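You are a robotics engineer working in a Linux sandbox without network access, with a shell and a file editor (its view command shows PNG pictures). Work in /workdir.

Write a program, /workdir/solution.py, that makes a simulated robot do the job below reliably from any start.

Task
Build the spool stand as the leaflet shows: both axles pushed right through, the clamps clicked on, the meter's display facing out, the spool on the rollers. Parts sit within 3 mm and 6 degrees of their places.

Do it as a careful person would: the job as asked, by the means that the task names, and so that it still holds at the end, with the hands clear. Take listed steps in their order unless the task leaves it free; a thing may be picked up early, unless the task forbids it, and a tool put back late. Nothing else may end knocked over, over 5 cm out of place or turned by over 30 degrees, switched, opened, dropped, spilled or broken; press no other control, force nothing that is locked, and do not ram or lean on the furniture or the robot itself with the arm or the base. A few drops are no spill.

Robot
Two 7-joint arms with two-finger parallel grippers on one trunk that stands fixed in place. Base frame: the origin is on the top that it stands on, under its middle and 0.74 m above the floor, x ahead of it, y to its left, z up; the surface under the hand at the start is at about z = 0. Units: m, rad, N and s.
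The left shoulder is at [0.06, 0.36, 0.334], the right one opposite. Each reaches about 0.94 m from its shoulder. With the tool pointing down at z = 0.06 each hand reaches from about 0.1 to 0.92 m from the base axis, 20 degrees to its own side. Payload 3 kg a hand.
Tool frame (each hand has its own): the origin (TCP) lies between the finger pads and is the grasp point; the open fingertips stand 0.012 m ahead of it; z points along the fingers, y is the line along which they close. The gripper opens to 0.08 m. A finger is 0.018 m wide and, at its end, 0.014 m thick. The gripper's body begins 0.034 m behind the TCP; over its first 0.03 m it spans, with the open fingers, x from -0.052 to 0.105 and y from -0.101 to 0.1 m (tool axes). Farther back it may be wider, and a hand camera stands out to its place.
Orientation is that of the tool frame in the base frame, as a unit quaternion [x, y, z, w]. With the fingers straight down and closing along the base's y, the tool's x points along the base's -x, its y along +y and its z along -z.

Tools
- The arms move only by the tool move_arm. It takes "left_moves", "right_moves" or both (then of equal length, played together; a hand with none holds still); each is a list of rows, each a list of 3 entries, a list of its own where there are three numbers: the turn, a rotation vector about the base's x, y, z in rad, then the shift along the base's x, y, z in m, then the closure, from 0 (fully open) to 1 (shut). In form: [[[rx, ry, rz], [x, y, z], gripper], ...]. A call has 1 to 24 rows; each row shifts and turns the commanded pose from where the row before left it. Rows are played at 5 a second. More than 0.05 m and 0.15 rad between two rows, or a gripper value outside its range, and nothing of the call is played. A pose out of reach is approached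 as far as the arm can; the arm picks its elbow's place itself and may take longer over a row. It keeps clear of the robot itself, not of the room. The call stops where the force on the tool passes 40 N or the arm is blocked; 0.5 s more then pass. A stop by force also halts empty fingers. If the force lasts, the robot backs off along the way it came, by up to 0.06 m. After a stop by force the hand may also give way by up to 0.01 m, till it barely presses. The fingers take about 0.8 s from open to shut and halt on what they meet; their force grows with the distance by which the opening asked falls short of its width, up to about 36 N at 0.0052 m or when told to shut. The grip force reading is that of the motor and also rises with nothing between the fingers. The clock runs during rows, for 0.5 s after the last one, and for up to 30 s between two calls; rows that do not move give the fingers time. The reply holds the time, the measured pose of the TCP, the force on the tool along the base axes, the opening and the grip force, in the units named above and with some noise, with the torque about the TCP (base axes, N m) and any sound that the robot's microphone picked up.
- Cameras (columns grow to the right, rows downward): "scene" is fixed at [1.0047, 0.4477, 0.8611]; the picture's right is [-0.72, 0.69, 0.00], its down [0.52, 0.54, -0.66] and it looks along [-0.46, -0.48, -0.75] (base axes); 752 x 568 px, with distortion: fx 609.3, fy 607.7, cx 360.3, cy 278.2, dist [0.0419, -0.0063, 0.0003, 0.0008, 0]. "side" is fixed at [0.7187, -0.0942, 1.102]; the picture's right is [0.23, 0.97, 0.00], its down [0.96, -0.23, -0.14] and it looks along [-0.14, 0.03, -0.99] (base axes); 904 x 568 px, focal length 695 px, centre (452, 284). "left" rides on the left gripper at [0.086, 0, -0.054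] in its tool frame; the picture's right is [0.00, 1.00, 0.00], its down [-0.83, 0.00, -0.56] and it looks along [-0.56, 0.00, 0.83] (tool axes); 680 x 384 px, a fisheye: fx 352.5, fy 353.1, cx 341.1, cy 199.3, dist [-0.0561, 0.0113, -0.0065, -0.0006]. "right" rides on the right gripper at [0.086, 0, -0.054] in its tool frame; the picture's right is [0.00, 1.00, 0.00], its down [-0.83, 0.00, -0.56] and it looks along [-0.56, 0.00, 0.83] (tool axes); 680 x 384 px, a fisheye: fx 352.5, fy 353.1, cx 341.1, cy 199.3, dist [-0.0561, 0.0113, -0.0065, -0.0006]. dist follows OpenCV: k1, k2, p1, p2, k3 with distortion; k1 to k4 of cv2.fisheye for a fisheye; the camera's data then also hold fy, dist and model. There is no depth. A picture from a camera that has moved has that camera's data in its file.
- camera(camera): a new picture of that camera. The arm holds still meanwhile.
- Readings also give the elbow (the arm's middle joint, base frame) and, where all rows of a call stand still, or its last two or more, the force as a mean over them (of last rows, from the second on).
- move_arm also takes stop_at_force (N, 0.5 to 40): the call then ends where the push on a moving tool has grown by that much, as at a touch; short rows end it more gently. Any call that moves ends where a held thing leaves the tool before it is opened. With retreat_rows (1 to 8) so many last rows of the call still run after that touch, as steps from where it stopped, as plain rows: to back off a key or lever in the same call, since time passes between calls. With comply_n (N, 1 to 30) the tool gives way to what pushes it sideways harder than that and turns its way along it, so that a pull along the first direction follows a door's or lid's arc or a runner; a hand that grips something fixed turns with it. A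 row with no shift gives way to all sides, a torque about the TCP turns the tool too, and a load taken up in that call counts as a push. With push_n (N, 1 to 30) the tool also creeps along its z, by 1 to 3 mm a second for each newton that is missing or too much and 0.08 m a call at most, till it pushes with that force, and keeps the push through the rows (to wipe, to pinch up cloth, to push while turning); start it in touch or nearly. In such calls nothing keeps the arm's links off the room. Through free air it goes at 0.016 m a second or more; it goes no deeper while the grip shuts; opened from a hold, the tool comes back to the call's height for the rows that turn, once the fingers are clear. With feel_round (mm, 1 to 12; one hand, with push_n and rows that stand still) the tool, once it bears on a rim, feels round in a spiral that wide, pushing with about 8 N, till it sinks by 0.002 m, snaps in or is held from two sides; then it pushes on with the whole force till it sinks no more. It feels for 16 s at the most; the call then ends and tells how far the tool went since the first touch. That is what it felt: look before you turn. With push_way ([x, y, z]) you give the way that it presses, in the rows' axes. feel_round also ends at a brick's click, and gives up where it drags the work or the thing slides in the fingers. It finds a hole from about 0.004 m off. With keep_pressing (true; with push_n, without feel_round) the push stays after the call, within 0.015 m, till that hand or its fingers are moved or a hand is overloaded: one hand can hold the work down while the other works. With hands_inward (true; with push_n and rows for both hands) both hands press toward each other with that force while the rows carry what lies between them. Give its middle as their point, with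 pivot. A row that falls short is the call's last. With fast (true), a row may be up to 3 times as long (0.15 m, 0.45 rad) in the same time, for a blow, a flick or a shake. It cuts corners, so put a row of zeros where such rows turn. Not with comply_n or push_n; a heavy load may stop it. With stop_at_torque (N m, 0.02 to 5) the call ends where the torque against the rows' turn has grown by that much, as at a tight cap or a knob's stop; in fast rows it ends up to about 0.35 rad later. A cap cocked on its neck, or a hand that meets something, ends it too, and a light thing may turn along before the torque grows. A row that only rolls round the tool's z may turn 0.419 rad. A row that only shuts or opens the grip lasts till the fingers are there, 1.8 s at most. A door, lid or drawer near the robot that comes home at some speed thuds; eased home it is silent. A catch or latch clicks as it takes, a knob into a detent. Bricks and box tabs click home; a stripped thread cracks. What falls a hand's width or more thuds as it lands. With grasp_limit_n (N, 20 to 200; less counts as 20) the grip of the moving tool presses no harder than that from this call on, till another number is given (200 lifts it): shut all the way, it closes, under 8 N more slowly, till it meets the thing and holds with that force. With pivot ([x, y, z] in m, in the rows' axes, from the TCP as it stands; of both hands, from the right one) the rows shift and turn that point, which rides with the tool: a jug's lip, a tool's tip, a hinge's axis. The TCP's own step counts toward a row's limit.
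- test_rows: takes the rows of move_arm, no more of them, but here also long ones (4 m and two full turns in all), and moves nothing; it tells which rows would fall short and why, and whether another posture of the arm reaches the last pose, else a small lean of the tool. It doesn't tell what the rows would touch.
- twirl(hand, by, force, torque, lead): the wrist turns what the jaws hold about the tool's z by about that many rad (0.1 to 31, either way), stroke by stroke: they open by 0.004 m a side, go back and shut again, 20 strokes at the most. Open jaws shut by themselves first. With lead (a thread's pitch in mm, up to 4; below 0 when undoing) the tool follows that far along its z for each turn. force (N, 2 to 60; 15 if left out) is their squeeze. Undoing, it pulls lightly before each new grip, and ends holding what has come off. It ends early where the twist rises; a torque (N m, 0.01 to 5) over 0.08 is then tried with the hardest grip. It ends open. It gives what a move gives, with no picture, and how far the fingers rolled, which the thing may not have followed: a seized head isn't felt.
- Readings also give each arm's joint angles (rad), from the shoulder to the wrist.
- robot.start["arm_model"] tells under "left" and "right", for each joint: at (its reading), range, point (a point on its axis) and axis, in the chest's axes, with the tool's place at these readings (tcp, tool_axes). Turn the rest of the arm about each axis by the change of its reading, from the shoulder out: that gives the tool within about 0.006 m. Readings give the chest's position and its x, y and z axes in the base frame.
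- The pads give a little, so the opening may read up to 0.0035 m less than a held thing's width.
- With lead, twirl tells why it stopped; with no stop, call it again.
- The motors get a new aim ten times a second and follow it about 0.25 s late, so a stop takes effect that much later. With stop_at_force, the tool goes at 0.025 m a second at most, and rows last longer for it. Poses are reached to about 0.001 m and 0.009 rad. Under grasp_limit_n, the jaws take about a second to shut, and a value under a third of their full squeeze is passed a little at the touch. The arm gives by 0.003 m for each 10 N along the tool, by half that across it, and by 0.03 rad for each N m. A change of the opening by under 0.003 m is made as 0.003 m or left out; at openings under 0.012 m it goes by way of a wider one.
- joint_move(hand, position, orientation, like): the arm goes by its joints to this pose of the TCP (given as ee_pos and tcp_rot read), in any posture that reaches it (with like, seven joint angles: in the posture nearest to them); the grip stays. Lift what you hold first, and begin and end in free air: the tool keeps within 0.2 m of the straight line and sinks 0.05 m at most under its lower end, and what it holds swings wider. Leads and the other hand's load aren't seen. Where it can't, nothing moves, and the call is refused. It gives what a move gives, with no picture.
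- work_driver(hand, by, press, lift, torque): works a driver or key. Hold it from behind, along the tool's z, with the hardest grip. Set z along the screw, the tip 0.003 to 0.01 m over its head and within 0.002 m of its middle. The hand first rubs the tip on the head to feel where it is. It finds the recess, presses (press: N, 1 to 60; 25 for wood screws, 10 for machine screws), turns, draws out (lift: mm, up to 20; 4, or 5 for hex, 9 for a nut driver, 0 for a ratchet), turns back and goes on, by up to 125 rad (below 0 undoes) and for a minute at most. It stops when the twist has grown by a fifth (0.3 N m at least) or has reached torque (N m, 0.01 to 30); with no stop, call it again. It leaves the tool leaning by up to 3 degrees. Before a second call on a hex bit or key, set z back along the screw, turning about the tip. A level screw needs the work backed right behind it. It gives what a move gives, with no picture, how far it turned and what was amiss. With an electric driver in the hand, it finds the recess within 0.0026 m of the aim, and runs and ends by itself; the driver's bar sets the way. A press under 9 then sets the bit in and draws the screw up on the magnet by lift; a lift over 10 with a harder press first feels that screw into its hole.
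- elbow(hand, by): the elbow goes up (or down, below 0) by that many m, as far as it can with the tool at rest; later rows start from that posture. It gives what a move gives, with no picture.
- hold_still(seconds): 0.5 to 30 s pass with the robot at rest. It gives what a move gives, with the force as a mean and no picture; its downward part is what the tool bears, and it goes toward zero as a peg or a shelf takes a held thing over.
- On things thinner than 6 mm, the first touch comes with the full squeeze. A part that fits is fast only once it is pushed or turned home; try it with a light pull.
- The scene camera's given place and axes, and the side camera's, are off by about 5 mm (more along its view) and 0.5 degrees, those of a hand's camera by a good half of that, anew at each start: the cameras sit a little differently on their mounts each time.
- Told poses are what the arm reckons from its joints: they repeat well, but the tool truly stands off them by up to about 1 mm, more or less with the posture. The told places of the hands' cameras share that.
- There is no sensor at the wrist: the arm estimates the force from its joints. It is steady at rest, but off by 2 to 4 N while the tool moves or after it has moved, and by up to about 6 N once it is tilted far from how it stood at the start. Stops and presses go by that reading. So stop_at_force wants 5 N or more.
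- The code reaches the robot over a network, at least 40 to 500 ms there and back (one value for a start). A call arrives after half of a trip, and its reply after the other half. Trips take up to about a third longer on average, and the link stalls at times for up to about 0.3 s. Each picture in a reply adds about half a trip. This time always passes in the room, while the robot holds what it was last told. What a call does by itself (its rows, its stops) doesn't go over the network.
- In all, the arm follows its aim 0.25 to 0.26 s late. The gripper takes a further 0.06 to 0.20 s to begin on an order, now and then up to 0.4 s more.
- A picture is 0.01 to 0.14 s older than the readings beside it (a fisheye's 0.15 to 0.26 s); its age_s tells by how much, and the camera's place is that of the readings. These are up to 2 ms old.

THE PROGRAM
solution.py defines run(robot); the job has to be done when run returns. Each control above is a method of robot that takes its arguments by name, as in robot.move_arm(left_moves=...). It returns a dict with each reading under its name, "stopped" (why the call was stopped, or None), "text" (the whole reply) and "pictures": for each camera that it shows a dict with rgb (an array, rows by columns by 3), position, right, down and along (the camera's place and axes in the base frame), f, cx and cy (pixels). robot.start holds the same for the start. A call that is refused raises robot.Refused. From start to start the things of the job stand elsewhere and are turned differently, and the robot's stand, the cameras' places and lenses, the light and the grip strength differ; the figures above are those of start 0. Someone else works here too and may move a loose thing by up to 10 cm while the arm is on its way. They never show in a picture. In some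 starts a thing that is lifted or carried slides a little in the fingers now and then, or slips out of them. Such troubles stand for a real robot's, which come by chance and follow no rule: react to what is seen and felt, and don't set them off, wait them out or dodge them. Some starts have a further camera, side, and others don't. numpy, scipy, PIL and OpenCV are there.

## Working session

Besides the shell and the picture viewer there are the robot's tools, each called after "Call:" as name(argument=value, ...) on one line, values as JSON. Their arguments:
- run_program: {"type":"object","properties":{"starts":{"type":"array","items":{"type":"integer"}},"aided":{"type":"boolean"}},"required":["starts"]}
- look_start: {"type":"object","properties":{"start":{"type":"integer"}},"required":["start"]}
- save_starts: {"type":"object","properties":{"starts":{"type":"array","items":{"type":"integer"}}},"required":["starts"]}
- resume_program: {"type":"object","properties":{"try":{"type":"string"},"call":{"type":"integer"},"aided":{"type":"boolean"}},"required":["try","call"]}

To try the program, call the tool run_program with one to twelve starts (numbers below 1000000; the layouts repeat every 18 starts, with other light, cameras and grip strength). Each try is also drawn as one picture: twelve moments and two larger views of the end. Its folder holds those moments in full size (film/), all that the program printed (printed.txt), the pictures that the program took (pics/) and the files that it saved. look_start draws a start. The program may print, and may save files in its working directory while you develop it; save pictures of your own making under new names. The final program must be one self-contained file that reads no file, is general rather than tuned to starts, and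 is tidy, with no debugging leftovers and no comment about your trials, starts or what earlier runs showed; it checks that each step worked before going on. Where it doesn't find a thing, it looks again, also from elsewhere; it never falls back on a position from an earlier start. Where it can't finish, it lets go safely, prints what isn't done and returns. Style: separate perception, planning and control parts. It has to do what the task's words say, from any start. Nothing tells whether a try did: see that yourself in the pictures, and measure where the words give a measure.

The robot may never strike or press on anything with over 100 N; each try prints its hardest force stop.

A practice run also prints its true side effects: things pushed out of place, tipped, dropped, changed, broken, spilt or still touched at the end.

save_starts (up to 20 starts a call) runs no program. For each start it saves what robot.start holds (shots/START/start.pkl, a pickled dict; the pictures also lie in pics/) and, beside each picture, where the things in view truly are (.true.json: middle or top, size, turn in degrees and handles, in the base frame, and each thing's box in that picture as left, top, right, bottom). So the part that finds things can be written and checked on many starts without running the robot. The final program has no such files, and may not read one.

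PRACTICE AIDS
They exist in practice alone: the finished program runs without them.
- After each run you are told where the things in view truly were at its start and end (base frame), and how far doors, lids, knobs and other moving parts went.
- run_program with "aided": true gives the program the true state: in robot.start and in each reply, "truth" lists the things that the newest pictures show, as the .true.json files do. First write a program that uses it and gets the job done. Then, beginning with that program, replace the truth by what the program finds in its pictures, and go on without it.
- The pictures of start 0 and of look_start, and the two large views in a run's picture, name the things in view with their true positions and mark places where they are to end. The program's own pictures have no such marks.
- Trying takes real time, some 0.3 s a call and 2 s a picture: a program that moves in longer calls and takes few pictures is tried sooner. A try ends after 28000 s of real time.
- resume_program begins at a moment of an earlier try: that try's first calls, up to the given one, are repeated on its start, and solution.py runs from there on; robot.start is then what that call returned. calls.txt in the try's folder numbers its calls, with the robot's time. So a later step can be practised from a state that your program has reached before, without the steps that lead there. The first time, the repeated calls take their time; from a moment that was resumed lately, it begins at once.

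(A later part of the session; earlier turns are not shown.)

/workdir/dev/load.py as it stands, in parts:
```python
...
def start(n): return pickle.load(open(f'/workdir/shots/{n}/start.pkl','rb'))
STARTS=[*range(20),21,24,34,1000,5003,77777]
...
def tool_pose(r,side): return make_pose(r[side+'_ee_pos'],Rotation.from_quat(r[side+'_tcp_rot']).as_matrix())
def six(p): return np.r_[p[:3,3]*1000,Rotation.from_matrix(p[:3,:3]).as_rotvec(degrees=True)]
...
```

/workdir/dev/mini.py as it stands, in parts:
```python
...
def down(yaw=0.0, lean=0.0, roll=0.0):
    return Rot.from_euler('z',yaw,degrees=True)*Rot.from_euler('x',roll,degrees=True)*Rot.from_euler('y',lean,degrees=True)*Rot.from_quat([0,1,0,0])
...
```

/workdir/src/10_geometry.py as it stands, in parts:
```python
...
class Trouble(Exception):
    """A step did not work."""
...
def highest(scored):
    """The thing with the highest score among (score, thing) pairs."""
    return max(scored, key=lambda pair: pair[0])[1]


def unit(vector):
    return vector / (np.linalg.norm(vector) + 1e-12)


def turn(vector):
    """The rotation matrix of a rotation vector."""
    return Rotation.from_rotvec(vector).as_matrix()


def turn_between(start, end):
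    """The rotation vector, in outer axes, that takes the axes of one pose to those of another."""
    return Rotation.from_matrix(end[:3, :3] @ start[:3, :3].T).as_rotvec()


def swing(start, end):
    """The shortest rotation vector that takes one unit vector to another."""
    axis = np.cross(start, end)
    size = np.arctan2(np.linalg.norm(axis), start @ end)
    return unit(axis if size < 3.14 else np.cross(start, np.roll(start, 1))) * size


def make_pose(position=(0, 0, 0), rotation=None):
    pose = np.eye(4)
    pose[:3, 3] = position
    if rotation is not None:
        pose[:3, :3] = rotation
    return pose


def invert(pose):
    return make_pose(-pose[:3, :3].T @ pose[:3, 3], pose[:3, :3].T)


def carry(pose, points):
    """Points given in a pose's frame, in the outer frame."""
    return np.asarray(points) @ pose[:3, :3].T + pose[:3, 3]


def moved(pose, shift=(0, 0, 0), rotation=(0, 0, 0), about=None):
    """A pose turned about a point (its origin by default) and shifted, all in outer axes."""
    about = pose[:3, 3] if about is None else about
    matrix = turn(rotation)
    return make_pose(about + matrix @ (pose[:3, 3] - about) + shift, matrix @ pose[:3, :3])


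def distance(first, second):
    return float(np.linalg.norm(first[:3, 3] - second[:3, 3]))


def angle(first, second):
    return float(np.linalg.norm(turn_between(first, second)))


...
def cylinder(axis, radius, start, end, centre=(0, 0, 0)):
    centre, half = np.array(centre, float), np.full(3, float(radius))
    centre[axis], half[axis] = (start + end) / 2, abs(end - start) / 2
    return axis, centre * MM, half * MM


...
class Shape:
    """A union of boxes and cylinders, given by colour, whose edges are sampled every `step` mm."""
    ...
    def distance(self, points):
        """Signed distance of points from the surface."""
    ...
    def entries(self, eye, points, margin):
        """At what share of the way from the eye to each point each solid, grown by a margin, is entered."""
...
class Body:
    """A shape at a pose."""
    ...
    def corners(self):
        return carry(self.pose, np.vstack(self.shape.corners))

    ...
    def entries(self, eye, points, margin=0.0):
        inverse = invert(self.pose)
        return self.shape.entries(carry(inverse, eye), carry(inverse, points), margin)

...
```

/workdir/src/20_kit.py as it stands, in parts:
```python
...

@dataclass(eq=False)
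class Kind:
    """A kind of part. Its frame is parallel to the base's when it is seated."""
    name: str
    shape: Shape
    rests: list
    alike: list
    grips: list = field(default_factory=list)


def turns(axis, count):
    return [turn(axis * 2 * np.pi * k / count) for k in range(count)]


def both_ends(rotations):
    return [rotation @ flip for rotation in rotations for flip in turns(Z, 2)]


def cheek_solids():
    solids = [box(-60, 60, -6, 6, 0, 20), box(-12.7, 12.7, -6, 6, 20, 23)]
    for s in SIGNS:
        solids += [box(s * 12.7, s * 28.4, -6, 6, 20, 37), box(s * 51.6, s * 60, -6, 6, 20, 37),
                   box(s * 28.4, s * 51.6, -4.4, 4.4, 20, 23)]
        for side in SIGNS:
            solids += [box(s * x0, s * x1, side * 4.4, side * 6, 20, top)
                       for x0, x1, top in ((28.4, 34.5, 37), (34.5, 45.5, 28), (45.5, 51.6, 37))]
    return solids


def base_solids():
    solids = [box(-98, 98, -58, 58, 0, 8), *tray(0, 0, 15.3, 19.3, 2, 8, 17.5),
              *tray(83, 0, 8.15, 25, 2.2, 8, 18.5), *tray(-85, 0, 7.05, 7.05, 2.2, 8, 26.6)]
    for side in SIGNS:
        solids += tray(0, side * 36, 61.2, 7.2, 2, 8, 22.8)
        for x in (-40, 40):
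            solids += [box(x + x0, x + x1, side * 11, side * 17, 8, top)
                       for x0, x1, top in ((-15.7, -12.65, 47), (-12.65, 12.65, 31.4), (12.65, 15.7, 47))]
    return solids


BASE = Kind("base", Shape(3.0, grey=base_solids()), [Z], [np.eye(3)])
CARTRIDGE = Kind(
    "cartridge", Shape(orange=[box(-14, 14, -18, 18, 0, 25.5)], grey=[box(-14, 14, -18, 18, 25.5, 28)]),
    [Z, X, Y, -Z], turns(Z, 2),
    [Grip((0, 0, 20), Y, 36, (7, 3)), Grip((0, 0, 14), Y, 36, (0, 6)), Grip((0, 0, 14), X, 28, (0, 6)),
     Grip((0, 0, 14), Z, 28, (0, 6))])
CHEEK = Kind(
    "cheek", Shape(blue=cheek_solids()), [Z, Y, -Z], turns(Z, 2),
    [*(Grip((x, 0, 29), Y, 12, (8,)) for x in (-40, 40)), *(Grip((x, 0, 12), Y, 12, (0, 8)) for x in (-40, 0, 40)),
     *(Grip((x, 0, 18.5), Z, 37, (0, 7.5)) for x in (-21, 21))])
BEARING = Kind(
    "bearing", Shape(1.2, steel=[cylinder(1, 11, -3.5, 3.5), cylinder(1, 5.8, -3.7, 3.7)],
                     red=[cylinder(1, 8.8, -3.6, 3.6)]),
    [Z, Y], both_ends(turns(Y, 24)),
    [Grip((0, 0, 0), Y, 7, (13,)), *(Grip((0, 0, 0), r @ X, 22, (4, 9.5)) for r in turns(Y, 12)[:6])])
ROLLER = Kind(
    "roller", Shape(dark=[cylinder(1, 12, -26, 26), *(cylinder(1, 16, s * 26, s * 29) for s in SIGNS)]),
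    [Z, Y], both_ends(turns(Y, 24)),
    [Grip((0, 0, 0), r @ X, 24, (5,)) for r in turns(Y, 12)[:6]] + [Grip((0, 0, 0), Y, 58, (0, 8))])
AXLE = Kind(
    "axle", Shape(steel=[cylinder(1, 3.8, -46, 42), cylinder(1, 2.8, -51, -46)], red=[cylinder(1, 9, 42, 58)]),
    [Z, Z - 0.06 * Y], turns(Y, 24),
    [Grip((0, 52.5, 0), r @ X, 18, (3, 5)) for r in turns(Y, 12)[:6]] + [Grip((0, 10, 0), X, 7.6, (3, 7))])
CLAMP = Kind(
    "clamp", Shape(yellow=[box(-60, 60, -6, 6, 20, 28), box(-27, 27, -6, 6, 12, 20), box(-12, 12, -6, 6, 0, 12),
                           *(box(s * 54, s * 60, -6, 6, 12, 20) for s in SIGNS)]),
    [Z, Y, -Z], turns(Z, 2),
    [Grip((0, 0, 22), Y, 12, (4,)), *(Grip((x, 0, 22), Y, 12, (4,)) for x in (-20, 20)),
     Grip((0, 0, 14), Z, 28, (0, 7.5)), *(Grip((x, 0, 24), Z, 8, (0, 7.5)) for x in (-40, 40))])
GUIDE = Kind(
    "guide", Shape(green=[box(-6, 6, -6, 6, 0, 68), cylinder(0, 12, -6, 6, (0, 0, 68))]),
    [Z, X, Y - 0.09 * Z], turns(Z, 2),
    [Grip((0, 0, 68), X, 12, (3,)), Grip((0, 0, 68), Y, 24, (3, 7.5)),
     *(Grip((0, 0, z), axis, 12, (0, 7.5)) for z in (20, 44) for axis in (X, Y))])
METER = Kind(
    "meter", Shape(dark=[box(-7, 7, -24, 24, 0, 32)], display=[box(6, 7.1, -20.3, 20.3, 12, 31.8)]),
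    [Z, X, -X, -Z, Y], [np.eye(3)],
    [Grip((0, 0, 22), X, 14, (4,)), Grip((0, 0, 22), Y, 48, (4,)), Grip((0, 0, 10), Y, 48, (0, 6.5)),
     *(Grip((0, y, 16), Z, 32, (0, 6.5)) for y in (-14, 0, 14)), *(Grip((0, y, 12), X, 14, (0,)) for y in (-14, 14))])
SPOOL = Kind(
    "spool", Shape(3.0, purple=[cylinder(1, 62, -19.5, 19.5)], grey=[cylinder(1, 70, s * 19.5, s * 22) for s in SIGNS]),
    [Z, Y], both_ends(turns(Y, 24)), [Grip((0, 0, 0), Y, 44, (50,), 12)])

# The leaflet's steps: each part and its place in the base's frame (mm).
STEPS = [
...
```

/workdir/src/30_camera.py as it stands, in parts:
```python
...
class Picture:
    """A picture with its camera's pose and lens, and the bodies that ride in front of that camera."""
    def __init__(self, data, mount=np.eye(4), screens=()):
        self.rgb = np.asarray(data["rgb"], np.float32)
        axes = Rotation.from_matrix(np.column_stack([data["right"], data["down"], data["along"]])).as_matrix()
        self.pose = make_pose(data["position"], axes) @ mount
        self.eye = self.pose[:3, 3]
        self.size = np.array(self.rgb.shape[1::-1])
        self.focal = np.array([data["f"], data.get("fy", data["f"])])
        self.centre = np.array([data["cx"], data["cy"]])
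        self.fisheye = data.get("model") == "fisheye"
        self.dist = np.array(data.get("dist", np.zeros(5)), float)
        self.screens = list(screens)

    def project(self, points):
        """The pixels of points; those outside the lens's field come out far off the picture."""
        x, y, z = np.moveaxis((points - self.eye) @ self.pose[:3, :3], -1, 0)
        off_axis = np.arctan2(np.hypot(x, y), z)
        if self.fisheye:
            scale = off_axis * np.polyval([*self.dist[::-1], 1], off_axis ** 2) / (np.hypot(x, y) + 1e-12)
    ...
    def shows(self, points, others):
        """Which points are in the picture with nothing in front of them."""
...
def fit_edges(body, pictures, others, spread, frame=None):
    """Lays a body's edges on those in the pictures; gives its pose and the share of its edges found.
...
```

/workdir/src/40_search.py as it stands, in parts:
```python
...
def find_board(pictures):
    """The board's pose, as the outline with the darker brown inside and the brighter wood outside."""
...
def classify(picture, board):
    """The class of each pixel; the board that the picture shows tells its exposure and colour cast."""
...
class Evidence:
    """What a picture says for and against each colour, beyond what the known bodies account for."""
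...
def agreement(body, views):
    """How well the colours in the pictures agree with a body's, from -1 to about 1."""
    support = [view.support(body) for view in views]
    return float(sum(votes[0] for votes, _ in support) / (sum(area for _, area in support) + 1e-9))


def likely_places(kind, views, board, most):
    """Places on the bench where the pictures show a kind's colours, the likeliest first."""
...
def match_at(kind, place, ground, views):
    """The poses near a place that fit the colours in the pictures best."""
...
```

```bash
cd /workdir && cat > src/60_kinematics.py <<'E'


# ---------------------------------------------------------------------------------------------
# Planning: the arm's postures
# ---------------------------------------------------------------------------------------------

class Chain:
    """An arm's kinematics, for many postures at once."""
    ELBOW_SWINGS = (0.0, -0.45, 0.45, -0.9, 0.9)

    def __init__(self, model, chest):
        self.rest = np.array(model["at"])
        self.low, self.high = np.array(model["range"]).T
        self.points, self.axes = carry(chest, model["point"]), np.array(model["axis"]) @ chest[:3, :3].T
        self.tool = chest @ make_pose(model["tcp"], Rotation.from_matrix(model["tool_axes"]).as_matrix().T)

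    def forward(self, postures):
        """The joints' points and axes, and the tool's poses."""
        poses, points, axes = np.tile(np.eye(4), (len(postures), 1, 1)), [], []
        for point, axis, change in zip(self.points, self.axes, (postures - self.rest).T):
            points.append(poses[:, :3, :3] @ point + poses[:, :3, 3])
            axes.append(poses[:, :3, :3] @ axis)
            link = np.tile(np.eye(4), (len(postures), 1, 1))
            link[:, :3, :3] = turn(np.outer(change, unit(axis)))
            link[:, :3, 3] = point - link[:, :3, :3] @ point
            poses = poses @ link
        return np.stack(points, 1), np.stack(axes, 1), poses @ self.tool

    def solve(self, goals, third):
        """Postures that reach poses with the third joint held, and whether they do."""
        postures = np.tile([0, 0.3, 0, 2.0, 0, 1.0, 0], (len(goals), 1))
        postures[:, 2] = third
        wanted, have = (poses[:, :3, 3] - self.points[0] for poses in (goals, self.forward(postures)[2]))
        postures[:, 0] = np.arctan2(np.cross(have, wanted) @ self.axes[0], (have * wanted)[:, :2].sum(1))
        free = [0, 1, 3, 4, 5]
        for _ in range(16):
            points, axes, poses = self.forward(postures)
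            tip, along = poses[:, None, :3, 3], poses[:, None, :3, 2]
            miss = np.hstack([goals[:, :3, 3] - tip[:, 0], 0.3 * (goals[:, :3, 2] - along[:, 0])])
            slopes = np.dstack([np.cross(axes, tip - points), 0.3 * np.cross(axes, along)])[:, free]
            step = np.linalg.solve(slopes @ slopes.transpose(0, 2, 1) + 1e-3 * np.eye(5), slopes @ miss[..., None])
            postures[:, free] += step[..., 0] / np.maximum(1, 2 * np.abs(step).max(1))
            postures = np.clip(postures, self.low, self.high)
        have, wanted = poses[:, :3, 0], goals[:, :3, 0]
        roll = np.arctan2((np.cross(have, wanted) * axes[:, 6]).sum(1), (have * wanted).sum(1))
        middle = (self.low[6] + self.high[6]) / 2
        postures[:, 6] = middle + (roll - middle + np.pi) % (2 * np.pi) - np.pi
        return postures, np.linalg.norm(miss, axis=1) < 2 * MM

    def postures(self, goals, obstacles):
        """The easiest posture for each pose, and its strain; that is infinite where there is none."""
        count = len(self.ELBOW_SWINGS)
        postures, reached = self.solve(np.repeat(goals, count, 0), np.tile(self.ELBOW_SWINGS, len(goals)))
        room = np.minimum(postures - self.low, self.high - postures)
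        strain = (3 * np.exp(-room / 0.22).sum(1) + 0.5 * postures[:, 2] ** 2 + 0.15 * postures[:, 4] ** 2
                  + 3 * np.exp(-(postures[:, 3] - 0.5) / 0.2) + np.exp(-postures[:, 5] / 0.25))
        points = self.forward(postures)[0]
        links = np.stack([points[:, 3] + share * (points[:, 4] - points[:, 3]) for share in (0, 0.35, 0.7, 1)]
                         + [points[:, 6]], 1).reshape(-1, 3)
        gaps = np.min([links[:, 2], *(body.shape.distance(carry(invert(body.pose), links)) for body in obstacles)], 0)
        gaps = gaps.reshape(len(postures), -1).min(1)
        strain += 3 * np.exp(-(gaps - 0.08) / 0.025)
        strain = np.where(reached & (room.min(1) > 0.12) & (gaps > 0.08), strain, np.inf).reshape(-1, count)
        return postures.reshape(-1, count, 7)[np.arange(len(goals)), strain.argmin(1)], strain.min(1)
E
cat > /tmp/b.py <<'E'
import sys; sys.path.insert(0,'dev')
from load import *
s=start(0)
chest=make_pose(s['chest position'],np.array(s['chest axes']).T)
DOWN=np.diag([-1.,1,-1])
boards=pickle.load(open('dev/boards.pkl','rb'))
for side in ('left','right'):
    c=Chain(s['arm_model'][side],chest)
    print(six(c.forward(np.array([s[side+'_joint angles']]))[2][0]), s[side+'_ee_pos'])
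    for P in ((.5,0,.05),(.4,-.42,.04),(.6,.45,.02),(.816,-.215,.04),(.134,.163,.13),(.4,-.5,.03)):
        goals=np.array([make_pose(P,turn(Z*y*DEG)@DOWN) for y in range(-180,180,30)])
        t=time.time(); q,st=c.postures(goals,[Body(WALL.shape,boards[0])]); 
        e=[angle(a,b) for a,b,k in zip(c.forward(q)[2],goals,st) if np.isfinite(k)]
        print(side,P,st,round(max(e+[0]),4),round(time.time()-t,3))
    print(q[6])
for n in range(18): print(n,start(n)['left_joint angles'],start(n)['right_joint angles'],start(n)['chest position'],start(n)['left_ee_pos'],start(n)['right_ee_pos'])
E
python /tmp/b.py
```

```text
[ 484.89   -3.41  307.45   -0.04 -179.98    0.04] [0.4852, -0.0034, 0.3076]
left (0.5, 0, 0.05) [0.44 0.43 0.43 0.43 0.43 0.43 0.43 0.48 0.66 1.26 0.85 0.55] 0.0 0.01
left (0.4, -0.42, 0.04) [inf inf inf inf inf inf inf inf inf inf inf inf] 0 0.009
left (0.6, 0.45, 0.02) [1.11 1.01 0.95 0.95 0.95 0.95 0.95 0.95 0.96 1.04 1.24 1.64] 0.0 0.011
left (0.816, -0.215, 0.04) [inf inf inf inf inf inf inf inf inf inf inf inf] 0 0.01
left (0.134, 0.163, 0.13) [inf inf inf inf inf inf inf inf inf inf inf inf] 0 0.013
left (0.4, -0.5, 0.03) [inf inf inf inf inf inf inf inf inf inf inf inf] 0 0.01
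[1.19 1.64 0.   0.11 0.   1.27 1.2 ]
[ 481.85 -471.88  311.35   -0.08  179.91   -0.08] [0.4816, -0.4719, 0.3108]
right (0.5, 0, 0.05) [0.44 0.55 0.84 1.26 0.66 0.48 0.43 0.43 0.43 0.43 0.43 0.43] 0.0 0.01
right (0.4, -0.42, 0.04) [2.15 2.22 1.98 1.96 1.95 1.95 1.95 1.95 1.96 1.98 2.11 2.12] 0.0 0.01
right (0.6, 0.45, 0.02) [inf inf inf inf inf inf inf inf inf inf inf inf] 0 0.009
right (0.816, -0.215, 0.04) [0.82 1.47 3.29 1.2  0.76 0.7  0.69 0.69 0.69 0.69 0.69 0.7 ] 0.0 0.009
right (0.134, 0.163, 0.13) [0.24 0.25 0.3  0.6  1.63 1.18 0.4  0.26 0.24 0.24 0.24 0.24] 0.0 0.009
right (0.4, -0.5, 0.03) [2.88 2.03 1.95 1.94 1.94 1.94 1.94 1.94 1.95 2.03 2.34 2.54] 0.0 0.011
[ 0.79  0.56 -0.9   2.65  1.31  0.44 -1.32]
0 [0.597, 0.058, 0.112, 2.063, -0.007, 1.021, 0.712] [-0.286, -0.311, 0.026, 2.463, 0.009, 0.988, -0.267] [-0.0, 0.0, 0.334] [0.4852, -0.0034, 0.3076] [0.4816, -0.4719, 0.3108]
1 [0.459, 0.141, 0.08, 1.88, -0.012, 1.121, 0.543] [-0.129, -0.183, 0.002, 2.347, 0.0, 0.977, -0.127] [0.0, -0.0002, 0.3341] [0.5725, 0.0563, 0.3353] [0.5322, -0.42, 0.3067]
2 [0.583, 0.185, 0.058, 1.97, -0.012, 0.984, 0.646] [-0.119, -0.152, 0.023, 2.431, 0.005, 0.864, -0.098] [0.0, -0.0, 0.3339] [0.5364, 0.0062, 0.2795] [0.5248, -0.4042, 0.2648]
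3 [0.567, 0.447, -0.026, 1.408, 0.014, 1.286, 0.539] [-0.141, -0.19, 0.002, 2.316, 0.0, 1.016, -0.14] [0.0001, -0.0001, 0.334] [0.6502, 0.0015, 0.3475] [0.5344, -0.4263, 0.3208]
4 [0.452, 0.342, 0.087, 1.562, -0.031, 1.237, 0.545] [0.019, -0.431, 0.031, 2.496, 0.016, 1.079, 0.04] [0.0001, -0.0002, 0.3339] [0.6323, 0.028, 0.3497] [0.4673, -0.3383, 0.3392]
5 [0.349, 0.407, 0.14, 1.637, -0.061, 1.101, 0.504] [-0.124, -0.499, 0.016, 2.646, 0.01, 0.997, -0.119] [-0.0001, -0.0, 0.3339] [0.6562, 0.059, 0.2851] [0.4332, -0.4006, 0.3034]
6 [0.476, 0.284, 0.077, 1.655, -0.023, 1.204, 0.559] [-0.274, -0.222, 0.014, 2.431, 0.003, 0.93, -0.264] [-0.0, 0.0, 0.334] [0.6108, 0.0269, 0.3467] [0.5015, -0.4772, 0.2906]
7 [0.447, 0.298, 0.082, 1.695, -0.026, 1.15, 0.538] [0.016, -0.316, -0.002, 2.443, -0.002, 1.012, 0.016] [-0.0003, -0.0001, 0.3341] [0.6184, 0.0397, 0.323] [0.4979, -0.3541, 0.3197]
8 [0.354, 0.449, 0.066, 1.648, -0.033, 1.045, 0.429] [-0.113, -0.374, 0.019, 2.56, 0.009, 0.955, -0.099] [0.0001, -0.0002, 0.3339] [0.6772, 0.0923, 0.2552] [0.4687, -0.3983, 0.2968]
9 [0.489, 0.401, 0.094, 1.485, -0.038, 1.255, 0.586] [-0.15, -0.347, 0.03, 2.491, 0.019, 0.998, -0.126] [-0.0001, -0.0, 0.3341] [0.6329, -0.0026, 0.3455] [0.4827, -0.4099, 0.3139]
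10 [0.349, 0.194, 0.073, 1.794, -0.016, 1.154, 0.428] [-0.124, -0.288, 0.03, 2.485, 0.01, 0.944, -0.103] [0.0001, 0.0, 0.334] [0.6216, 0.111, 0.3413] [0.4949, -0.4013, 0.2952]
11 [0.644, 0.33, 0.073, 1.632, -0.026, 1.18, 0.723] [-0.384, -0.529, 0.021, 2.674, 0.012, 0.997, -0.372] [0.0, 0.0001, 0.3341] [0.5583, -0.0651, 0.3296] [0.4032, -0.4904, 0.3026]
12 [0.501, 0.45, 0.077, 1.662, -0.038, 1.031, 0.59] [-0.182, -0.265, 0.012, 2.435, 0.003, 0.972, -0.171] [-0.0001, -0.0, 0.334] [0.6263, -0.0009, 0.2498] [0.5022, -0.4352, 0.3056]
13 [0.436, 0.117, 0.122, 1.932, -0.016, 1.094, 0.567] [-0.037, -0.546, 0.058, 2.756, 0.037, 0.932, -0.009] [-0.0001, 0.0001, 0.334] [0.558, 0.0517, 0.3281] [0.4117, -0.3532, 0.2773]
14 [0.475, 0.314, 0.091, 1.838, -0.033, 0.991, 0.579] [-0.291, -0.295, 0.017, 2.515, 0.007, 0.922, -0.276] [0.0, 0.0001, 0.3341] [0.5949, 0.0266, 0.2605] [0.4746, -0.4759, 0.2862]
15 [0.565, 0.33, 0.127, 1.768, -0.049, 1.045, 0.71] [-0.236, -0.333, 0.007, 2.391, 0.003, 1.084, -0.23] [-0.0001, -0.0001, 0.334] [0.5587, -0.0438, 0.2793] [0.489, -0.46, 0.3455]
16 [0.211, 0.291, 0.112, 1.735, -0.035, 1.117, 0.333] [-0.145, -0.26, -0.003, 2.334, 0.0, 1.068, -0.15] [-0.0003, -0.0002, 0.334] [0.6679, 0.165, 0.312] [0.5177, -0.4288, 0.3407]
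17 [0.426, 0.11, 0.119, 1.976, -0.016, 1.058, 0.552] [-0.155, -0.539, -0.012, 2.585, -0.007, 1.096, -0.162] [-0.0001, 0.0, 0.3341] [0.5564, 0.0618, 0.3154] [0.4302, -0.4233, 0.3382]
```

```bash
cd /workdir && cat > /tmp/b.py <<'E'
import sys; sys.path.insert(0,'dev')
from load import *
s=start(0)
chest=make_pose(s['chest position'],np.array(s['chest axes']).T)
DOWN=np.diag([-1.,1,-1])
c=Chain(s['arm_model']['right'],chest)
for P in ((.4,-.42,.04),(.36,-.235,.03),(.134,-.163,.13)):
    q,ok=c.solve(np.repeat([make_pose(P,DOWN)],5,0),np.array(c.ELBOW_SWINGS)); print(P); print(np.c_[q,ok])
E
python /tmp/b.py; grep -m3 -o "q \[.*" runs/005_start0/printed.txt; grep -c . runs/009_start0/printed.txt
```

```text
(0.4, -0.42, 0.04)
[[-0.17  0.22  0.    2.86 -0.    0.07 -0.17  1.  ]
 [ 0.48  0.27 -0.45  2.79  0.86  0.16 -0.81  1.  ]
 [-0.83  0.27  0.45  2.79 -0.86  0.16  0.46  1.  ]
 [ 1.01  0.45 -0.9   2.73  1.25  0.37 -1.07  1.  ]
 [-1.36  0.45  0.9   2.73 -1.26  0.37  0.72  1.  ]]
(0.36, -0.235, 0.03)
[[ 0.39  0.24  0.    2.9  -0.   -0.    0.4   1.  ]
 [ 1.11  0.31 -0.45  2.79  1.14  0.15 -0.45  1.  ]
 [-0.33  0.31  0.45  2.79 -1.14  0.15  1.24  1.  ]
 [ 1.63  0.49 -0.9   2.76  1.41  0.38 -0.61  1.  ]
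 [-0.84  0.49  0.9   2.76 -1.41  0.38  1.4   1.  ]]
(0.134, -0.163, 0.13)
[[ 1.21 -1.45  0.    3.04  0.    1.09  1.25  0.  ]
 [ 1.29 -1.18 -0.45  3.04 -0.55  0.95  1.33  0.  ]
 [ 1.13 -1.18  0.45  3.04  0.55  0.95  1.13  0.  ]
 [ 1.54 -1.03 -0.9   3.04 -1.    0.95  1.53  0.  ]
 [ 0.89 -1.03  0.9   3.04  1.    0.95  0.9   0.  ]]
36
```

```bash
cd /workdir && python - <<'E'
p='src/60_kinematics.py'; s=open(p).read()
s=s.replace('''        strain = (3 * np.exp(-room / 0.22).sum(1) + 0.5 * postures[:, 2] ** 2 + 0.15 * postures[:, 4] ** 2
                  + 3 * np.exp(-(postures[:, 3] - 0.5) / 0.2) + np.exp(-postures[:, 5] / 0.25))
''','''        strain = (2 * np.exp(-room / 0.15).sum(1) + 4 * np.exp(-room[:, 6] / 0.3) + postures[:, 2] ** 2
                  + 0.15 * postures[:, 4] ** 2 + 3 * np.exp(-(postures[:, 3] - 0.5) / 0.2))
''').replace("room.min(1) > 0.12","room.min(1) > 0.08")
open(p,'w').write(s)

p='src/30_camera.py'; s=open(p).read()
s=s.replace("        self.eye = self.pose[:3, 3]\n","")
s=s.replace('''        self.screens = list(screens)
''','''        self.screens = list(screens)
        self.classes = None

    @property
    def eye(self):
        return self.pose[:3, 3]
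''')
open(p,'w').write(s)

p='src/20_kit.py'; s=open(p).read()
a=s.index("# The leaflet's steps")
s=s[:a]+'''
@dataclass(eq=False)
class Step:
    """A step of the leaflet: a part's place in the base's frame (mm) and how it goes in.

    It goes in along `way`, is guided over the last `depth` mm and is let go `drop` mm short of its place.
    `follows` marks the axes along which the place moves with the cheeks, which have play in their slots.
    """
    kind: Kind
    place: tuple
    depth: float
    drop: float = 0.5
    follows: tuple = (0, 0, 0)
    way: tuple = (0, 0, -1)
    clicks: bool = False


STEPS = [
    Step(CARTRIDGE, (0, 0, 10), 7.5),
    *(Step(CHEEK, (0, y, 10), 12.8) for y in (36, -36)),
    *(Step(BEARING, (x, y, 44), 14, 3.5, (1, 1, 0)) for y in (36, -36) for x in (-40, 40)),
    *(Step(ROLLER, (x, 0, 43.4), 20, 1, (0, 1, 0)) for x in (-40, 40)),
    *(Step(AXLE, (x, 0, 43.6), 93, 0.3, (1, 1, 0), (0, -1, 0)) for x in (-40, 40)),
    *(Step(CLAMP, (0, y, 35.6), 11.5, 2.5, (1, 1, 0), clicks=True) for y in (36, -36)),
    Step(GUIDE, (-85, 0, 10), 16.6),
    Step(METER, (83, 0, 10), 8.5),
    Step(SPOOL, (0, 0, 115), 10),
]

# The leaflet leans back by 30 degrees; it is found by the figure at its lower right.
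LEAFLET = Shape(10.0, anything=[box(-3, 0, -210, 210, 0, 297)])
FIGURE = Kind("leaflet", Shape(purple=[box(-1, 0, 90, 163, 32, 56)], grey=[box(-1, 0, 50, 203, 0, 7)],
                               yellow=[box(-1, 0, 90, 163, z, z + 8) for z in (19, 61)]), [X + 1.732 * Z], [np.eye(3)])

# The kit board, its label, the wall at the end of the bench and the bench's top, in the board's frame.
BOARD = Shape(8.0, anything=[box(-160, 160, -440, 440, 0, 8)])
BOARD_TOP = 8 * MM
LABEL = Shape(10.0, steel=[box(128, 156, -425, -295, 7, 8)])
WALL = Shape(40.0, anything=[box(-700, 90, -760, -605, 0, 1000)])
BENCH_AREA = (-0.26, 0.2), (-0.58, 0.58)

# The robot's post and the feet of its arms, in the base frame.
TRUNK = Shape(20.0, anything=[cylinder(2, 50, 0, 900), *(cylinder(2, 95, 0, 400, (50, s * 360, 0)) for s in SIGNS)])

# The tool's frame: fingers down, the hand camera's place, and the way in which it sees best.
DOWN = np.diag([-1.0, 1.0, -1.0])
CAMERA = np.array([86, 0, -54]) * MM
SIGHT = turn(-27 * DEG * Y) @ Z
WIDEST = 80
PADS = Shape(1.0, dark=[box(-8.6, 8.6, s * 40, s * 49.3, -6.2, 8.8) for s in SIGNS])
BETWEEN_PADS = Shape(anything=[box(-10, 10, -42, 42, -8, 11)])


@lru_cache(maxsize=None)
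def hand_shape(opening):
    """The gripper with its camera and wrist in the tool's frame, with the jaws so many mm apart."""
    fingers = [box(-half, half, s * opening / 2, s * (opening / 2 + out), z0, z1) for s in SIGNS
               for half, out, z0, z1 in ((9, 14.2, -6, 12), (9.5, 20, -15, -6), (10.5, 26.5, -36, -15))]
    return Shape(4.0, anything=[*fingers, box(-24, 24, -101, 101, -44, -34), box(-33, 33, -103, 103, -100, -44),
                                box(-55, -30, -22, 22, -92, -40), box(68, 111, -24, 24, -94, -43),
                                box(30, 75, -18, 18, -104, -60), cylinder(2, 52, -230, -100)])


@lru_cache(maxsize=None)
def fingers_shape(opening):
    """What the hand's own camera sees of it."""
    return Shape(4.0, anything=[box(-half, half, s * opening / 2, s * (opening / 2 + out), z0, z1) for s in SIGNS
                                for half, out, z0, z1 in ((9, 14.2, -6, 10), (9.5, 20, -15, -6), (10.5, 26.5, -36, -15))])
'''
open(p,'w').write(s)
E
cat > src/50_scene.py <<'E'


# ---------------------------------------------------------------------------------------------
# Perception: what is where
# ---------------------------------------------------------------------------------------------

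def find_mount(shots):
    """How a hand's camera sits off its told place, from pictures of its open jaws and the tool's poses."""
    pictures = [Picture(data) for data, _ in shots]
    for picture, (_, tool) in zip(pictures, shots):
        picture.pose = invert(tool) @ picture.pose
    pads, _ = fit_edges(Body(PADS, np.eye(4)), pictures, [Body(BETWEEN_PADS, np.eye(4))], (2.5, 2.5, 2.5, .1, .1, .1))
    return invert(pictures[0].pose) @ invert(pads) @ pictures[0].pose


@dataclass(eq=False)
class Part(Body):
    kind: Kind
    step: Step = None
    held: bool = False


def levelled(kind, pose, within):
    """The pose set level if it is close to a way of lying on level ground, else None."""
    ups = [pose[:3, :3] @ alike @ unit(rest) for alike in kind.alike for rest in kind.rests]
    tilt = swing(highest((up[2], up) for up in ups), Z)
    return moved(pose, rotation=tilt, about=carry(pose, kind.shape.middle)) if np.linalg.norm(tilt) < within else None


def nearest_alike(kind, pose, wanted):
    """Of the poses in which a part looks and fits as in a given one, the one turned least from `wanted`."""
    return highest((np.trace(wanted[:3, :3].T @ pose[:3, :3] @ alike), pose @ make_pose(rotation=alike))
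                   for alike in kind.alike)


class Scene:
    """The bench and the parts on it, as the pictures have shown them."""

    def __init__(self, pictures):
        self.board = find_board(pictures)
        self.fixtures = [Body(LABEL, self.board), Body(WALL, self.board), Body(TRUNK, np.eye(4))]
        self.leaflet = []
        self.parts = []

    @property
    def base(self):
        return next((part for part in self.parts if part.kind is BASE), None)

    @property
    def seated(self):
        return [part for part in self.parts if part.step]

    def loose(self, kind):
        return [part for part in self.parts if part.kind is kind and not part.step]

    def bodies(self, *without):
        return [body for body in (*self.fixtures, *self.leaflet, *self.parts) if body not in without]

    def obstacles(self, *without):
        """What a hand has to keep clear of."""
        held = [part for part in self.parts if part.held]
        return [Body(BOARD, self.board), *self.bodies(*without, *held)]

    def ground(self, point):
        return BOARD_TOP * (np.abs(carry(invert(self.board), point)) < BOARD.high)[:2].all()

    def views(self, pictures, *without):
        for picture in pictures:
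            if picture.classes is None:
                picture.classes = classify(picture, self.board)
        return [Evidence(picture, self.bodies(*without)) for picture in pictures]

    def quality(self, body, found, views):
        """How sure it is that a body is there, from its colours and the share of its edges found; sure over 0."""
        colours = agreement(body, views)
        return min(colours - 0.15, found - 0.4) + (colours + found - 1) / 4

    def candidates(self, kind, pictures, count):
        """Up to `count` poses at which the pictures show things of a kind that are not known yet."""
        views, scored = self.views(pictures), []
        for place in likely_places(kind, views, self.board, count + 3):
            near = [view for view in views if view.picture.shows(place[None], view.known)[0]]
            near = sorted(near, key=lambda view: np.linalg.norm(view.picture.eye - place))[:3]
            for pose in match_at(kind, place, self.ground(place), near) if near else ():
                pose, found = self.fit(kind, pose, [view.picture for view in near], self.bodies(), (3, 3, 3, 4, 4, 4))
                scored.append((self.quality(Body(kind.shape, pose), found, near), Body(kind.shape, pose)))
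        chosen = []
        for quality, body in sorted(scored, key=lambda pair: -pair[0]):
            if quality > 0 and len(chosen) < count and body.gap(chosen, MM) > -MM:
                chosen.append(body)
        return [body.pose for body in chosen]

    @staticmethod
    def fit(kind, pose, pictures, others, spread):
        pose, found = fit_edges(Body(kind.shape, pose), pictures, others, spread)
        level = levelled(kind, pose, 6 * DEG)
        if level is not None:
            level, found_level = fit_edges(Body(kind.shape, level), pictures, others, (1, 1, 1, 0.1, 0.1, 1))
            if found_level > found - 0.08:
                return level, found_level
        return pose, found

    def search(self, kind, pictures):
        """Adds the parts of a kind that are still missing, as far as the pictures show them."""
        wanted = 1 if kind is BASE else sum(step.kind is kind for step in STEPS)
        missing = wanted - sum(part.kind is kind for part in self.parts)
        found = [Part(kind.shape, pose, kind) for pose in self.candidates(kind, pictures, missing)] if missing else []
        self.parts += found
        return found

    def search_leaflet(self, pictures):
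        self.leaflet = []
        for pose in self.candidates(FIGURE, pictures, 1):
            frame = make_pose(carry(pose, FIGURE.shape.middle))
            pose, _ = fit_edges(Body(LEAFLET, pose), pictures, self.bodies(), (4, 4, 1, 0.3, 0.3, 4), frame)
            self.leaflet = [Body(LEAFLET, pose)]

    def search_all(self, pictures):
        """Looks for everything that is missing, the most telling things first."""
        self.search(SPOOL, pictures)
        if not self.leaflet:
            self.search_leaflet(pictures)
        for kind in (BASE, CHEEK, CLAMP, GUIDE, AXLE, CARTRIDGE, ROLLER, METER, BEARING):
            self.search(kind, pictures)
E
cat > src/70_planning.py <<'E'


# ---------------------------------------------------------------------------------------------
# Planning: routes, viewpoints and grasps
# ---------------------------------------------------------------------------------------------

def tilt(pose):
    """The angle between the fingers and straight down."""
    return float(np.arccos(np.clip(-pose[2, 2], -1, 1)))


def backed(pose, by):
    """The tool's pose drawn back along its fingers."""
    return moved(pose, -by * pose[:3, 2])


def clearance(bodies, obstacles, limit):
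    """How far some bodies keep from the bench's top and from the obstacles, up to a limit."""
    for body in bodies:
        limit = body.gap(obstacles, min(limit, body.corners[:, 2].min()))
    return limit


def plan_route(arm, goal, posture, obstacles):
    """Poses that take the tool to a goal on a straight line seen from above, and as low as is safe."""
    count = 2 + int(max(distance(arm.aim, goal) / 0.025, np.abs(posture - arm.joints).max() / 0.12))
    shares = np.linspace(0, 1, count)[:, None]
    poses = arm.chain.forward(arm.joints + shares * (posture - arm.joints))[2]
    poses[:, :3, 3] = arm.aim[:3, 3] + shares * (goal - arm.aim)[:3, 3]
    poses[0], poses[-1] = arm.aim, goal
    rises = np.zeros(count)
    for k, pose in enumerate(poses):
        while True:
            bodies = arm.bodies(moved(pose, rises[k] * Z))
            if min(body.corners[:, 2].min() for body in bodies) > 0.028 and clearance(bodies, obstacles, 0.02) > 0.011:
                break
            rises[k] += 0.008
            if pose[2, 3] + rises[k] > 0.5:
                raise Trouble("there is no free way for the hand")
    heights = poses[:, 2, 3] + rises
    heights = np.max([np.r_[heights[0], heights[:-1]], heights, np.r_[heights[1:], heights[-1]]], axis=0)
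    if rises.any():
        poses[:, 2, 3] = np.minimum(np.maximum.accumulate(heights), np.maximum.accumulate(heights[::-1])[::-1])
    return [*poses, goal]


def view_pose(target, far, rotation):
    """The tool's pose with which its camera looks at a point from so far away."""
    return make_pose(target - rotation @ (CAMERA + far * SIGHT), rotation)


def plan_view(arms, target, far, obstacles, unlike=(), facing=None):
    """An arm and a pose to look at a point: unlike some earlier pictures, and from a given side."""
    rotations = [yaw @ turn(lean * DEG * Y) @ DOWN for yaw in turns(Z, 12) for lean in (-15, 5, 25)]
    poses = np.array([view_pose(target, far, rotation) for rotation in rotations])
    sights = poses[:, :3, :3] @ SIGHT
    costs = sum((8 * np.maximum(sights @ unit(target - picture.eye) - 0.7, 0) for picture in unlike), 1 + sights[:, 2])
    if facing is not None:
        costs = costs + 6 * (1 + sights @ facing)
    options = []
    for arm in arms:
        postures, strains = arm.chain.postures(poses, obstacles)
        efforts = costs + strains + 0.25 * np.abs(postures - arm.joints).max(1)
        options += [(effort, arm, pose) for effort, pose in zip(efforts, poses) if np.isfinite(effort)]
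    for _, arm, pose in sorted(options, key=lambda option: option[0]):
        eye = carry(pose, CAMERA)
        hidden = any(body.entries(eye, (target + 0.03 * unit(eye - target))[None]).min() < 1 for body in obstacles)
        if not hidden and clearance(arm.bodies(pose), obstacles, 0.03) > 0.02:
            return arm, pose
    raise Trouble("there is no place to look from")
E
cat > src/80_control.py <<'E'


# ---------------------------------------------------------------------------------------------
# Control
# ---------------------------------------------------------------------------------------------

class Arm:
    """One arm with its gripper and camera, and the part that it holds."""

    def __init__(self, robot, side):
        start = robot.start
        self.robot, self.side, self.reply = robot, side, start
        chest = make_pose(start["chest position"], Rotation.from_matrix(start["chest axes"]).as_matrix().T)
        self.chain = Chain(start["arm_model"][side], chest)
        self.aim, self.opening, self.mount = self.pose, WIDEST, np.eye(4)
        self.load, self.load_in_tool = None, None

    def read(self, name):
        return np.array(self.reply[f"{self.side}_{name}"])

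    @property
    def pose(self):
        return make_pose(self.read("ee_pos"), Rotation.from_quat(self.read("tcp_rot")).as_matrix())

    @property
    def joints(self):
        return self.read("joint angles")

    @property
    def width(self):
        return float(self.read("grip_width")) / MM

    def bodies(self, pose):
        """The hand and its load with the tool at a pose."""
        hand = Body(hand_shape(round(self.width)), pose)
        return [hand, Body(self.load.shape, pose @ self.load_in_tool)] if self.load else [hand]

    def photograph(self):
        return self.robot.camera(camera=self.side)["pictures"][self.side]

    def look(self):
        return Picture(self.photograph(), self.mount, [Body(fingers_shape(round(self.width)), self.pose)])

    def play(self, poses, step=0.045, wait=0, touch=None):
        """Moves the tool through poses. With `touch` (N) it stops at a touch, and tells whether it got through."""
        rows, closure = [], 1 - self.opening / WIDEST
        for start, end in zip([self.aim, *poses], poses):
            rotation, shift = turn_between(start, end), (end - start)[:3, 3]
            count = int(np.ceil(max(np.linalg.norm(shift) / step, np.linalg.norm(rotation) / 0.14) - 1e-6))
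            rows += [[(rotation / count).tolist(), (shift / count).tolist(), closure] for _ in range(count)]
        rows += [[[0, 0, 0], [0, 0, 0], closure]] * wait
        for first in range(0, len(rows), 24):
            options = {"stop_at_force": touch} if touch else {}
            self.reply = self.robot.move_arm(**{f"{self.side}_moves": rows[first:first + 24]}, **options)
            if self.reply["stopped"]:
                break
        self.aim = poses[-1] if len(poses) else self.aim
        stopped, fell_short = self.reply["stopped"], distance(self.aim, self.pose) > 0.015
        if stopped or fell_short:
            self.aim = self.pose
        if self.load:
            self.load.pose = self.pose @ self.load_in_tool
        if stopped and not (touch and "as much as was asked" in stopped):
            raise Trouble(f"the {self.side} arm was stopped: {stopped}")
        if fell_short and not stopped:
            raise Trouble(f"the {self.side} arm fell short")
        return not stopped
E
cat > src/90_job.py <<'E'


# ---------------------------------------------------------------------------------------------
# The job
# ---------------------------------------------------------------------------------------------

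class Job:
    def __init__(self, robot):
        self.robot = robot
        self.arms = [Arm(robot, side) for side in ("left", "right")]
        self.scene = Scene([Picture(data) for data in robot.start["pictures"].values()])

    def go(self, arm, goal, wait=2):
        """Takes a hand to a pose over whatever is in the way."""
        obstacles = self.scene.obstacles()
        postures, strains = arm.chain.postures(goal[None], obstacles)
        if not np.isfinite(strains[0]):
            raise Trouble(f"the {arm.side} arm can't reach there")
        arm.play(plan_route(arm, goal, postures[0], obstacles), wait=wait)

    def park(self, arm):
        self.go(arm, make_pose((0.48, 0.40 * (1 if arm.side == "left" else -1), 0.33), DOWN), wait=0)

    def survey(self):
        """Looks the bench over from above with both hands, and finds out how their cameras sit."""
        pictures = []
        for arm, sign in zip(self.arms, (1, -1)):
            shots = [(self.robot.start["pictures"][arm.side], arm.pose)]
            for x, y, lean in ((0.03, 0.02, 12), (0.06, 0.2, 35), (0.03, 0.38, 12)):
                pose = view_pose(np.array([x, sign * y, 0]), 0.40, turn(lean * DEG * Y) @ turn(np.pi * Z) @ DOWN)
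                pose = view_pose(np.array([x - 0.03, sign * y, 0]), 0.40, turn(lean * DEG * Y) @ DOWN)
                self.go(arm, self.scene.board @ pose)
                shots.append((arm.photograph(), arm.pose))
            self.park(arm)
            arm.mount = find_mount(shots)
            pictures += [Picture(data, arm.mount, [Body(fingers_shape(WIDEST), tool)]) for data, tool in shots[1:]]
        return pictures


def run(robot):
    job = Job(robot)
    job.survey()
E
cat > /tmp/b.py <<'E'
import sys; sys.path.insert(0,'dev')
from load import *
boards=pickle.load(open('dev/boards.pkl','rb'))
for n in STARTS[:8]:
    s=start(n); print(n,[six(find_mount([(s['pictures'][c],tool_pose(s,c))]))[:3] for c in ('left','right')])
for n in (0,11,16):
  s=start(n); chest=make_pose(s['chest position'],np.array(s['chest axes']).T)
  for side,sign in (('left',1),('right',-1)):
    c=Chain(s['arm_model'][side],chest)
    for lean in (0,12,25,38):
        P=np.array([boards[n]@view_pose(np.array([0,sign*y,0]),0.40,turn(lean*DEG*Y)@DOWN) for y in (0.02,.2,.38)])
        print(n,side,lean,c.postures(P,[Body(WALL,boards[n]),Body(TRUNK,np.eye(4))])[1],P[:,:3,3].round(2).tolist())
E
python /tmp/b.py
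```

```text
0 [array([ 0.21, -0.88,  4.01]), array([-0.68,  0.36, -1.39])]
1 [array([-2.29, -0.28,  5.18]), array([ 1.76,  2.12, -1.23])]
2 [array([ 1.08,  1.07, -0.34]), array([-2.7 ,  2.61, -0.28])]
3 [array([2.51, 3.1 , 6.6 ]), array([ 0.29,  4.21, -0.8 ])]
4 [array([ 2.02, -0.94, -0.7 ]), array([ 1.29,  1.69, -7.  ])]
5 [array([-1.06,  2.46,  1.28]), array([-1.15,  1.18,  4.08])]
6 [array([-2.18,  3.5 ,  2.17]), array([-1.29,  2.49,  2.27])]
7 [array([ 1.11,  2.77, -7.21]), array([ 0.41,  3.34, -3.27])]
0 left 0 [0.1  0.27 0.59] [[0.38, 0.0, 0.3], [0.38, 0.18, 0.3], [0.38, 0.36, 0.3]]
0 left 12 [0.04 0.04 0.06] [[0.45, 0.0, 0.32], [0.45, 0.18, 0.32], [0.45, 0.36, 0.32]]
0 left 25 [0.05 0.02 0.01] [[0.52, 0.0, 0.31], [0.52, 0.18, 0.31], [0.52, 0.36, 0.31]]
0 left 38 [0.32 0.05 0.03] [[0.59, 0.0, 0.3], [0.59, 0.18, 0.3], [0.59, 0.36, 0.3]]
0 right 0 [0.1  0.34 0.53] [[0.38, -0.04, 0.3], [0.38, -0.22, 0.3], [0.38, -0.4, 0.3]]
0 right 12 [0.04 0.05 0.05] [[0.45, -0.04, 0.32], [0.45, -0.22, 0.32], [0.45, -0.4, 0.32]]
0 right 25 [0.04 0.02 0.02] [[0.52, -0.04, 0.31], [0.52, -0.22, 0.31], [0.52, -0.4, 0.31]]
0 right 38 [0.18 0.04 0.03] [[0.59, -0.04, 0.3], [0.59, -0.22, 0.3], [0.59, -0.4, 0.3]]
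11 left 0 [0.11 0.12 0.42] [[0.38, -0.09, 0.3], [0.39, 0.09, 0.3], [0.39, 0.27, 0.3]]
11 left 12 [0.06 0.04 0.05] [[0.45, -0.09, 0.32], [0.45, 0.09, 0.32], [0.45, 0.27, 0.32]]
11 left 25 [0.12 0.03 0.01] [[0.52, -0.09, 0.31], [0.52, 0.09, 0.31], [0.53, 0.27, 0.31]]
11 left 38 [ inf 0.12 0.04] [[0.59, -0.1, 0.3], [0.59, 0.08, 0.3], [0.6, 0.26, 0.3]]
11 right 0 [0.17 0.56 0.39] [[0.38, -0.13, 0.3], [0.38, -0.31, 0.3], [0.38, -0.49, 0.3]]
11 right 12 [0.04 0.06 0.04] [[0.45, -0.13, 0.32], [0.45, -0.31, 0.32], [0.44, -0.49, 0.32]]
11 right 25 [0.03 0.01 0.02] [[0.52, -0.13, 0.31], [0.52, -0.31, 0.31], [0.51, -0.49, 0.31]]
11 right 38 [0.07 0.03 0.03] [[0.59, -0.14, 0.3], [0.59, -0.32, 0.3], [0.58, -0.5, 0.3]]
16 left 0 [2.   1.94  inf] [[0.33, -0.08, 0.3], [0.2, 0.05, 0.3], [0.07, 0.17, 0.3]]
16 left 12 [0.62 0.94  inf] [[0.38, -0.03, 0.32], [0.25, 0.09, 0.32], [0.12, 0.22, 0.32]]
16 left 25 [0.25 0.56  inf] [[0.43, 0.02, 0.31], [0.3, 0.14, 0.31], [0.17, 0.27, 0.31]]
16 left 38 [0.15 0.26 1.61] [[0.48, 0.07, 0.3], [0.35, 0.19, 0.3], [0.22, 0.32, 0.3]]
16 right 0 [0.16 0.06 0.01] [[0.36, -0.11, 0.3], [0.49, -0.23, 0.3], [0.61, -0.36, 0.3]]
16 right 12 [0.02 0.01 0.02] [[0.4, -0.06, 0.32], [0.53, -0.19, 0.32], [0.66, -0.31, 0.32]]
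16 right 25 [0.02 0.02 0.14] [[0.45, -0.01, 0.31], [0.58, -0.14, 0.31], [0.71, -0.26, 0.31]]
16 right 38 [0.14 0.57  inf] [[0.5, 0.04, 0.3], [0.63, -0.09, 0.3], [0.76, -0.21, 0.3]]
```

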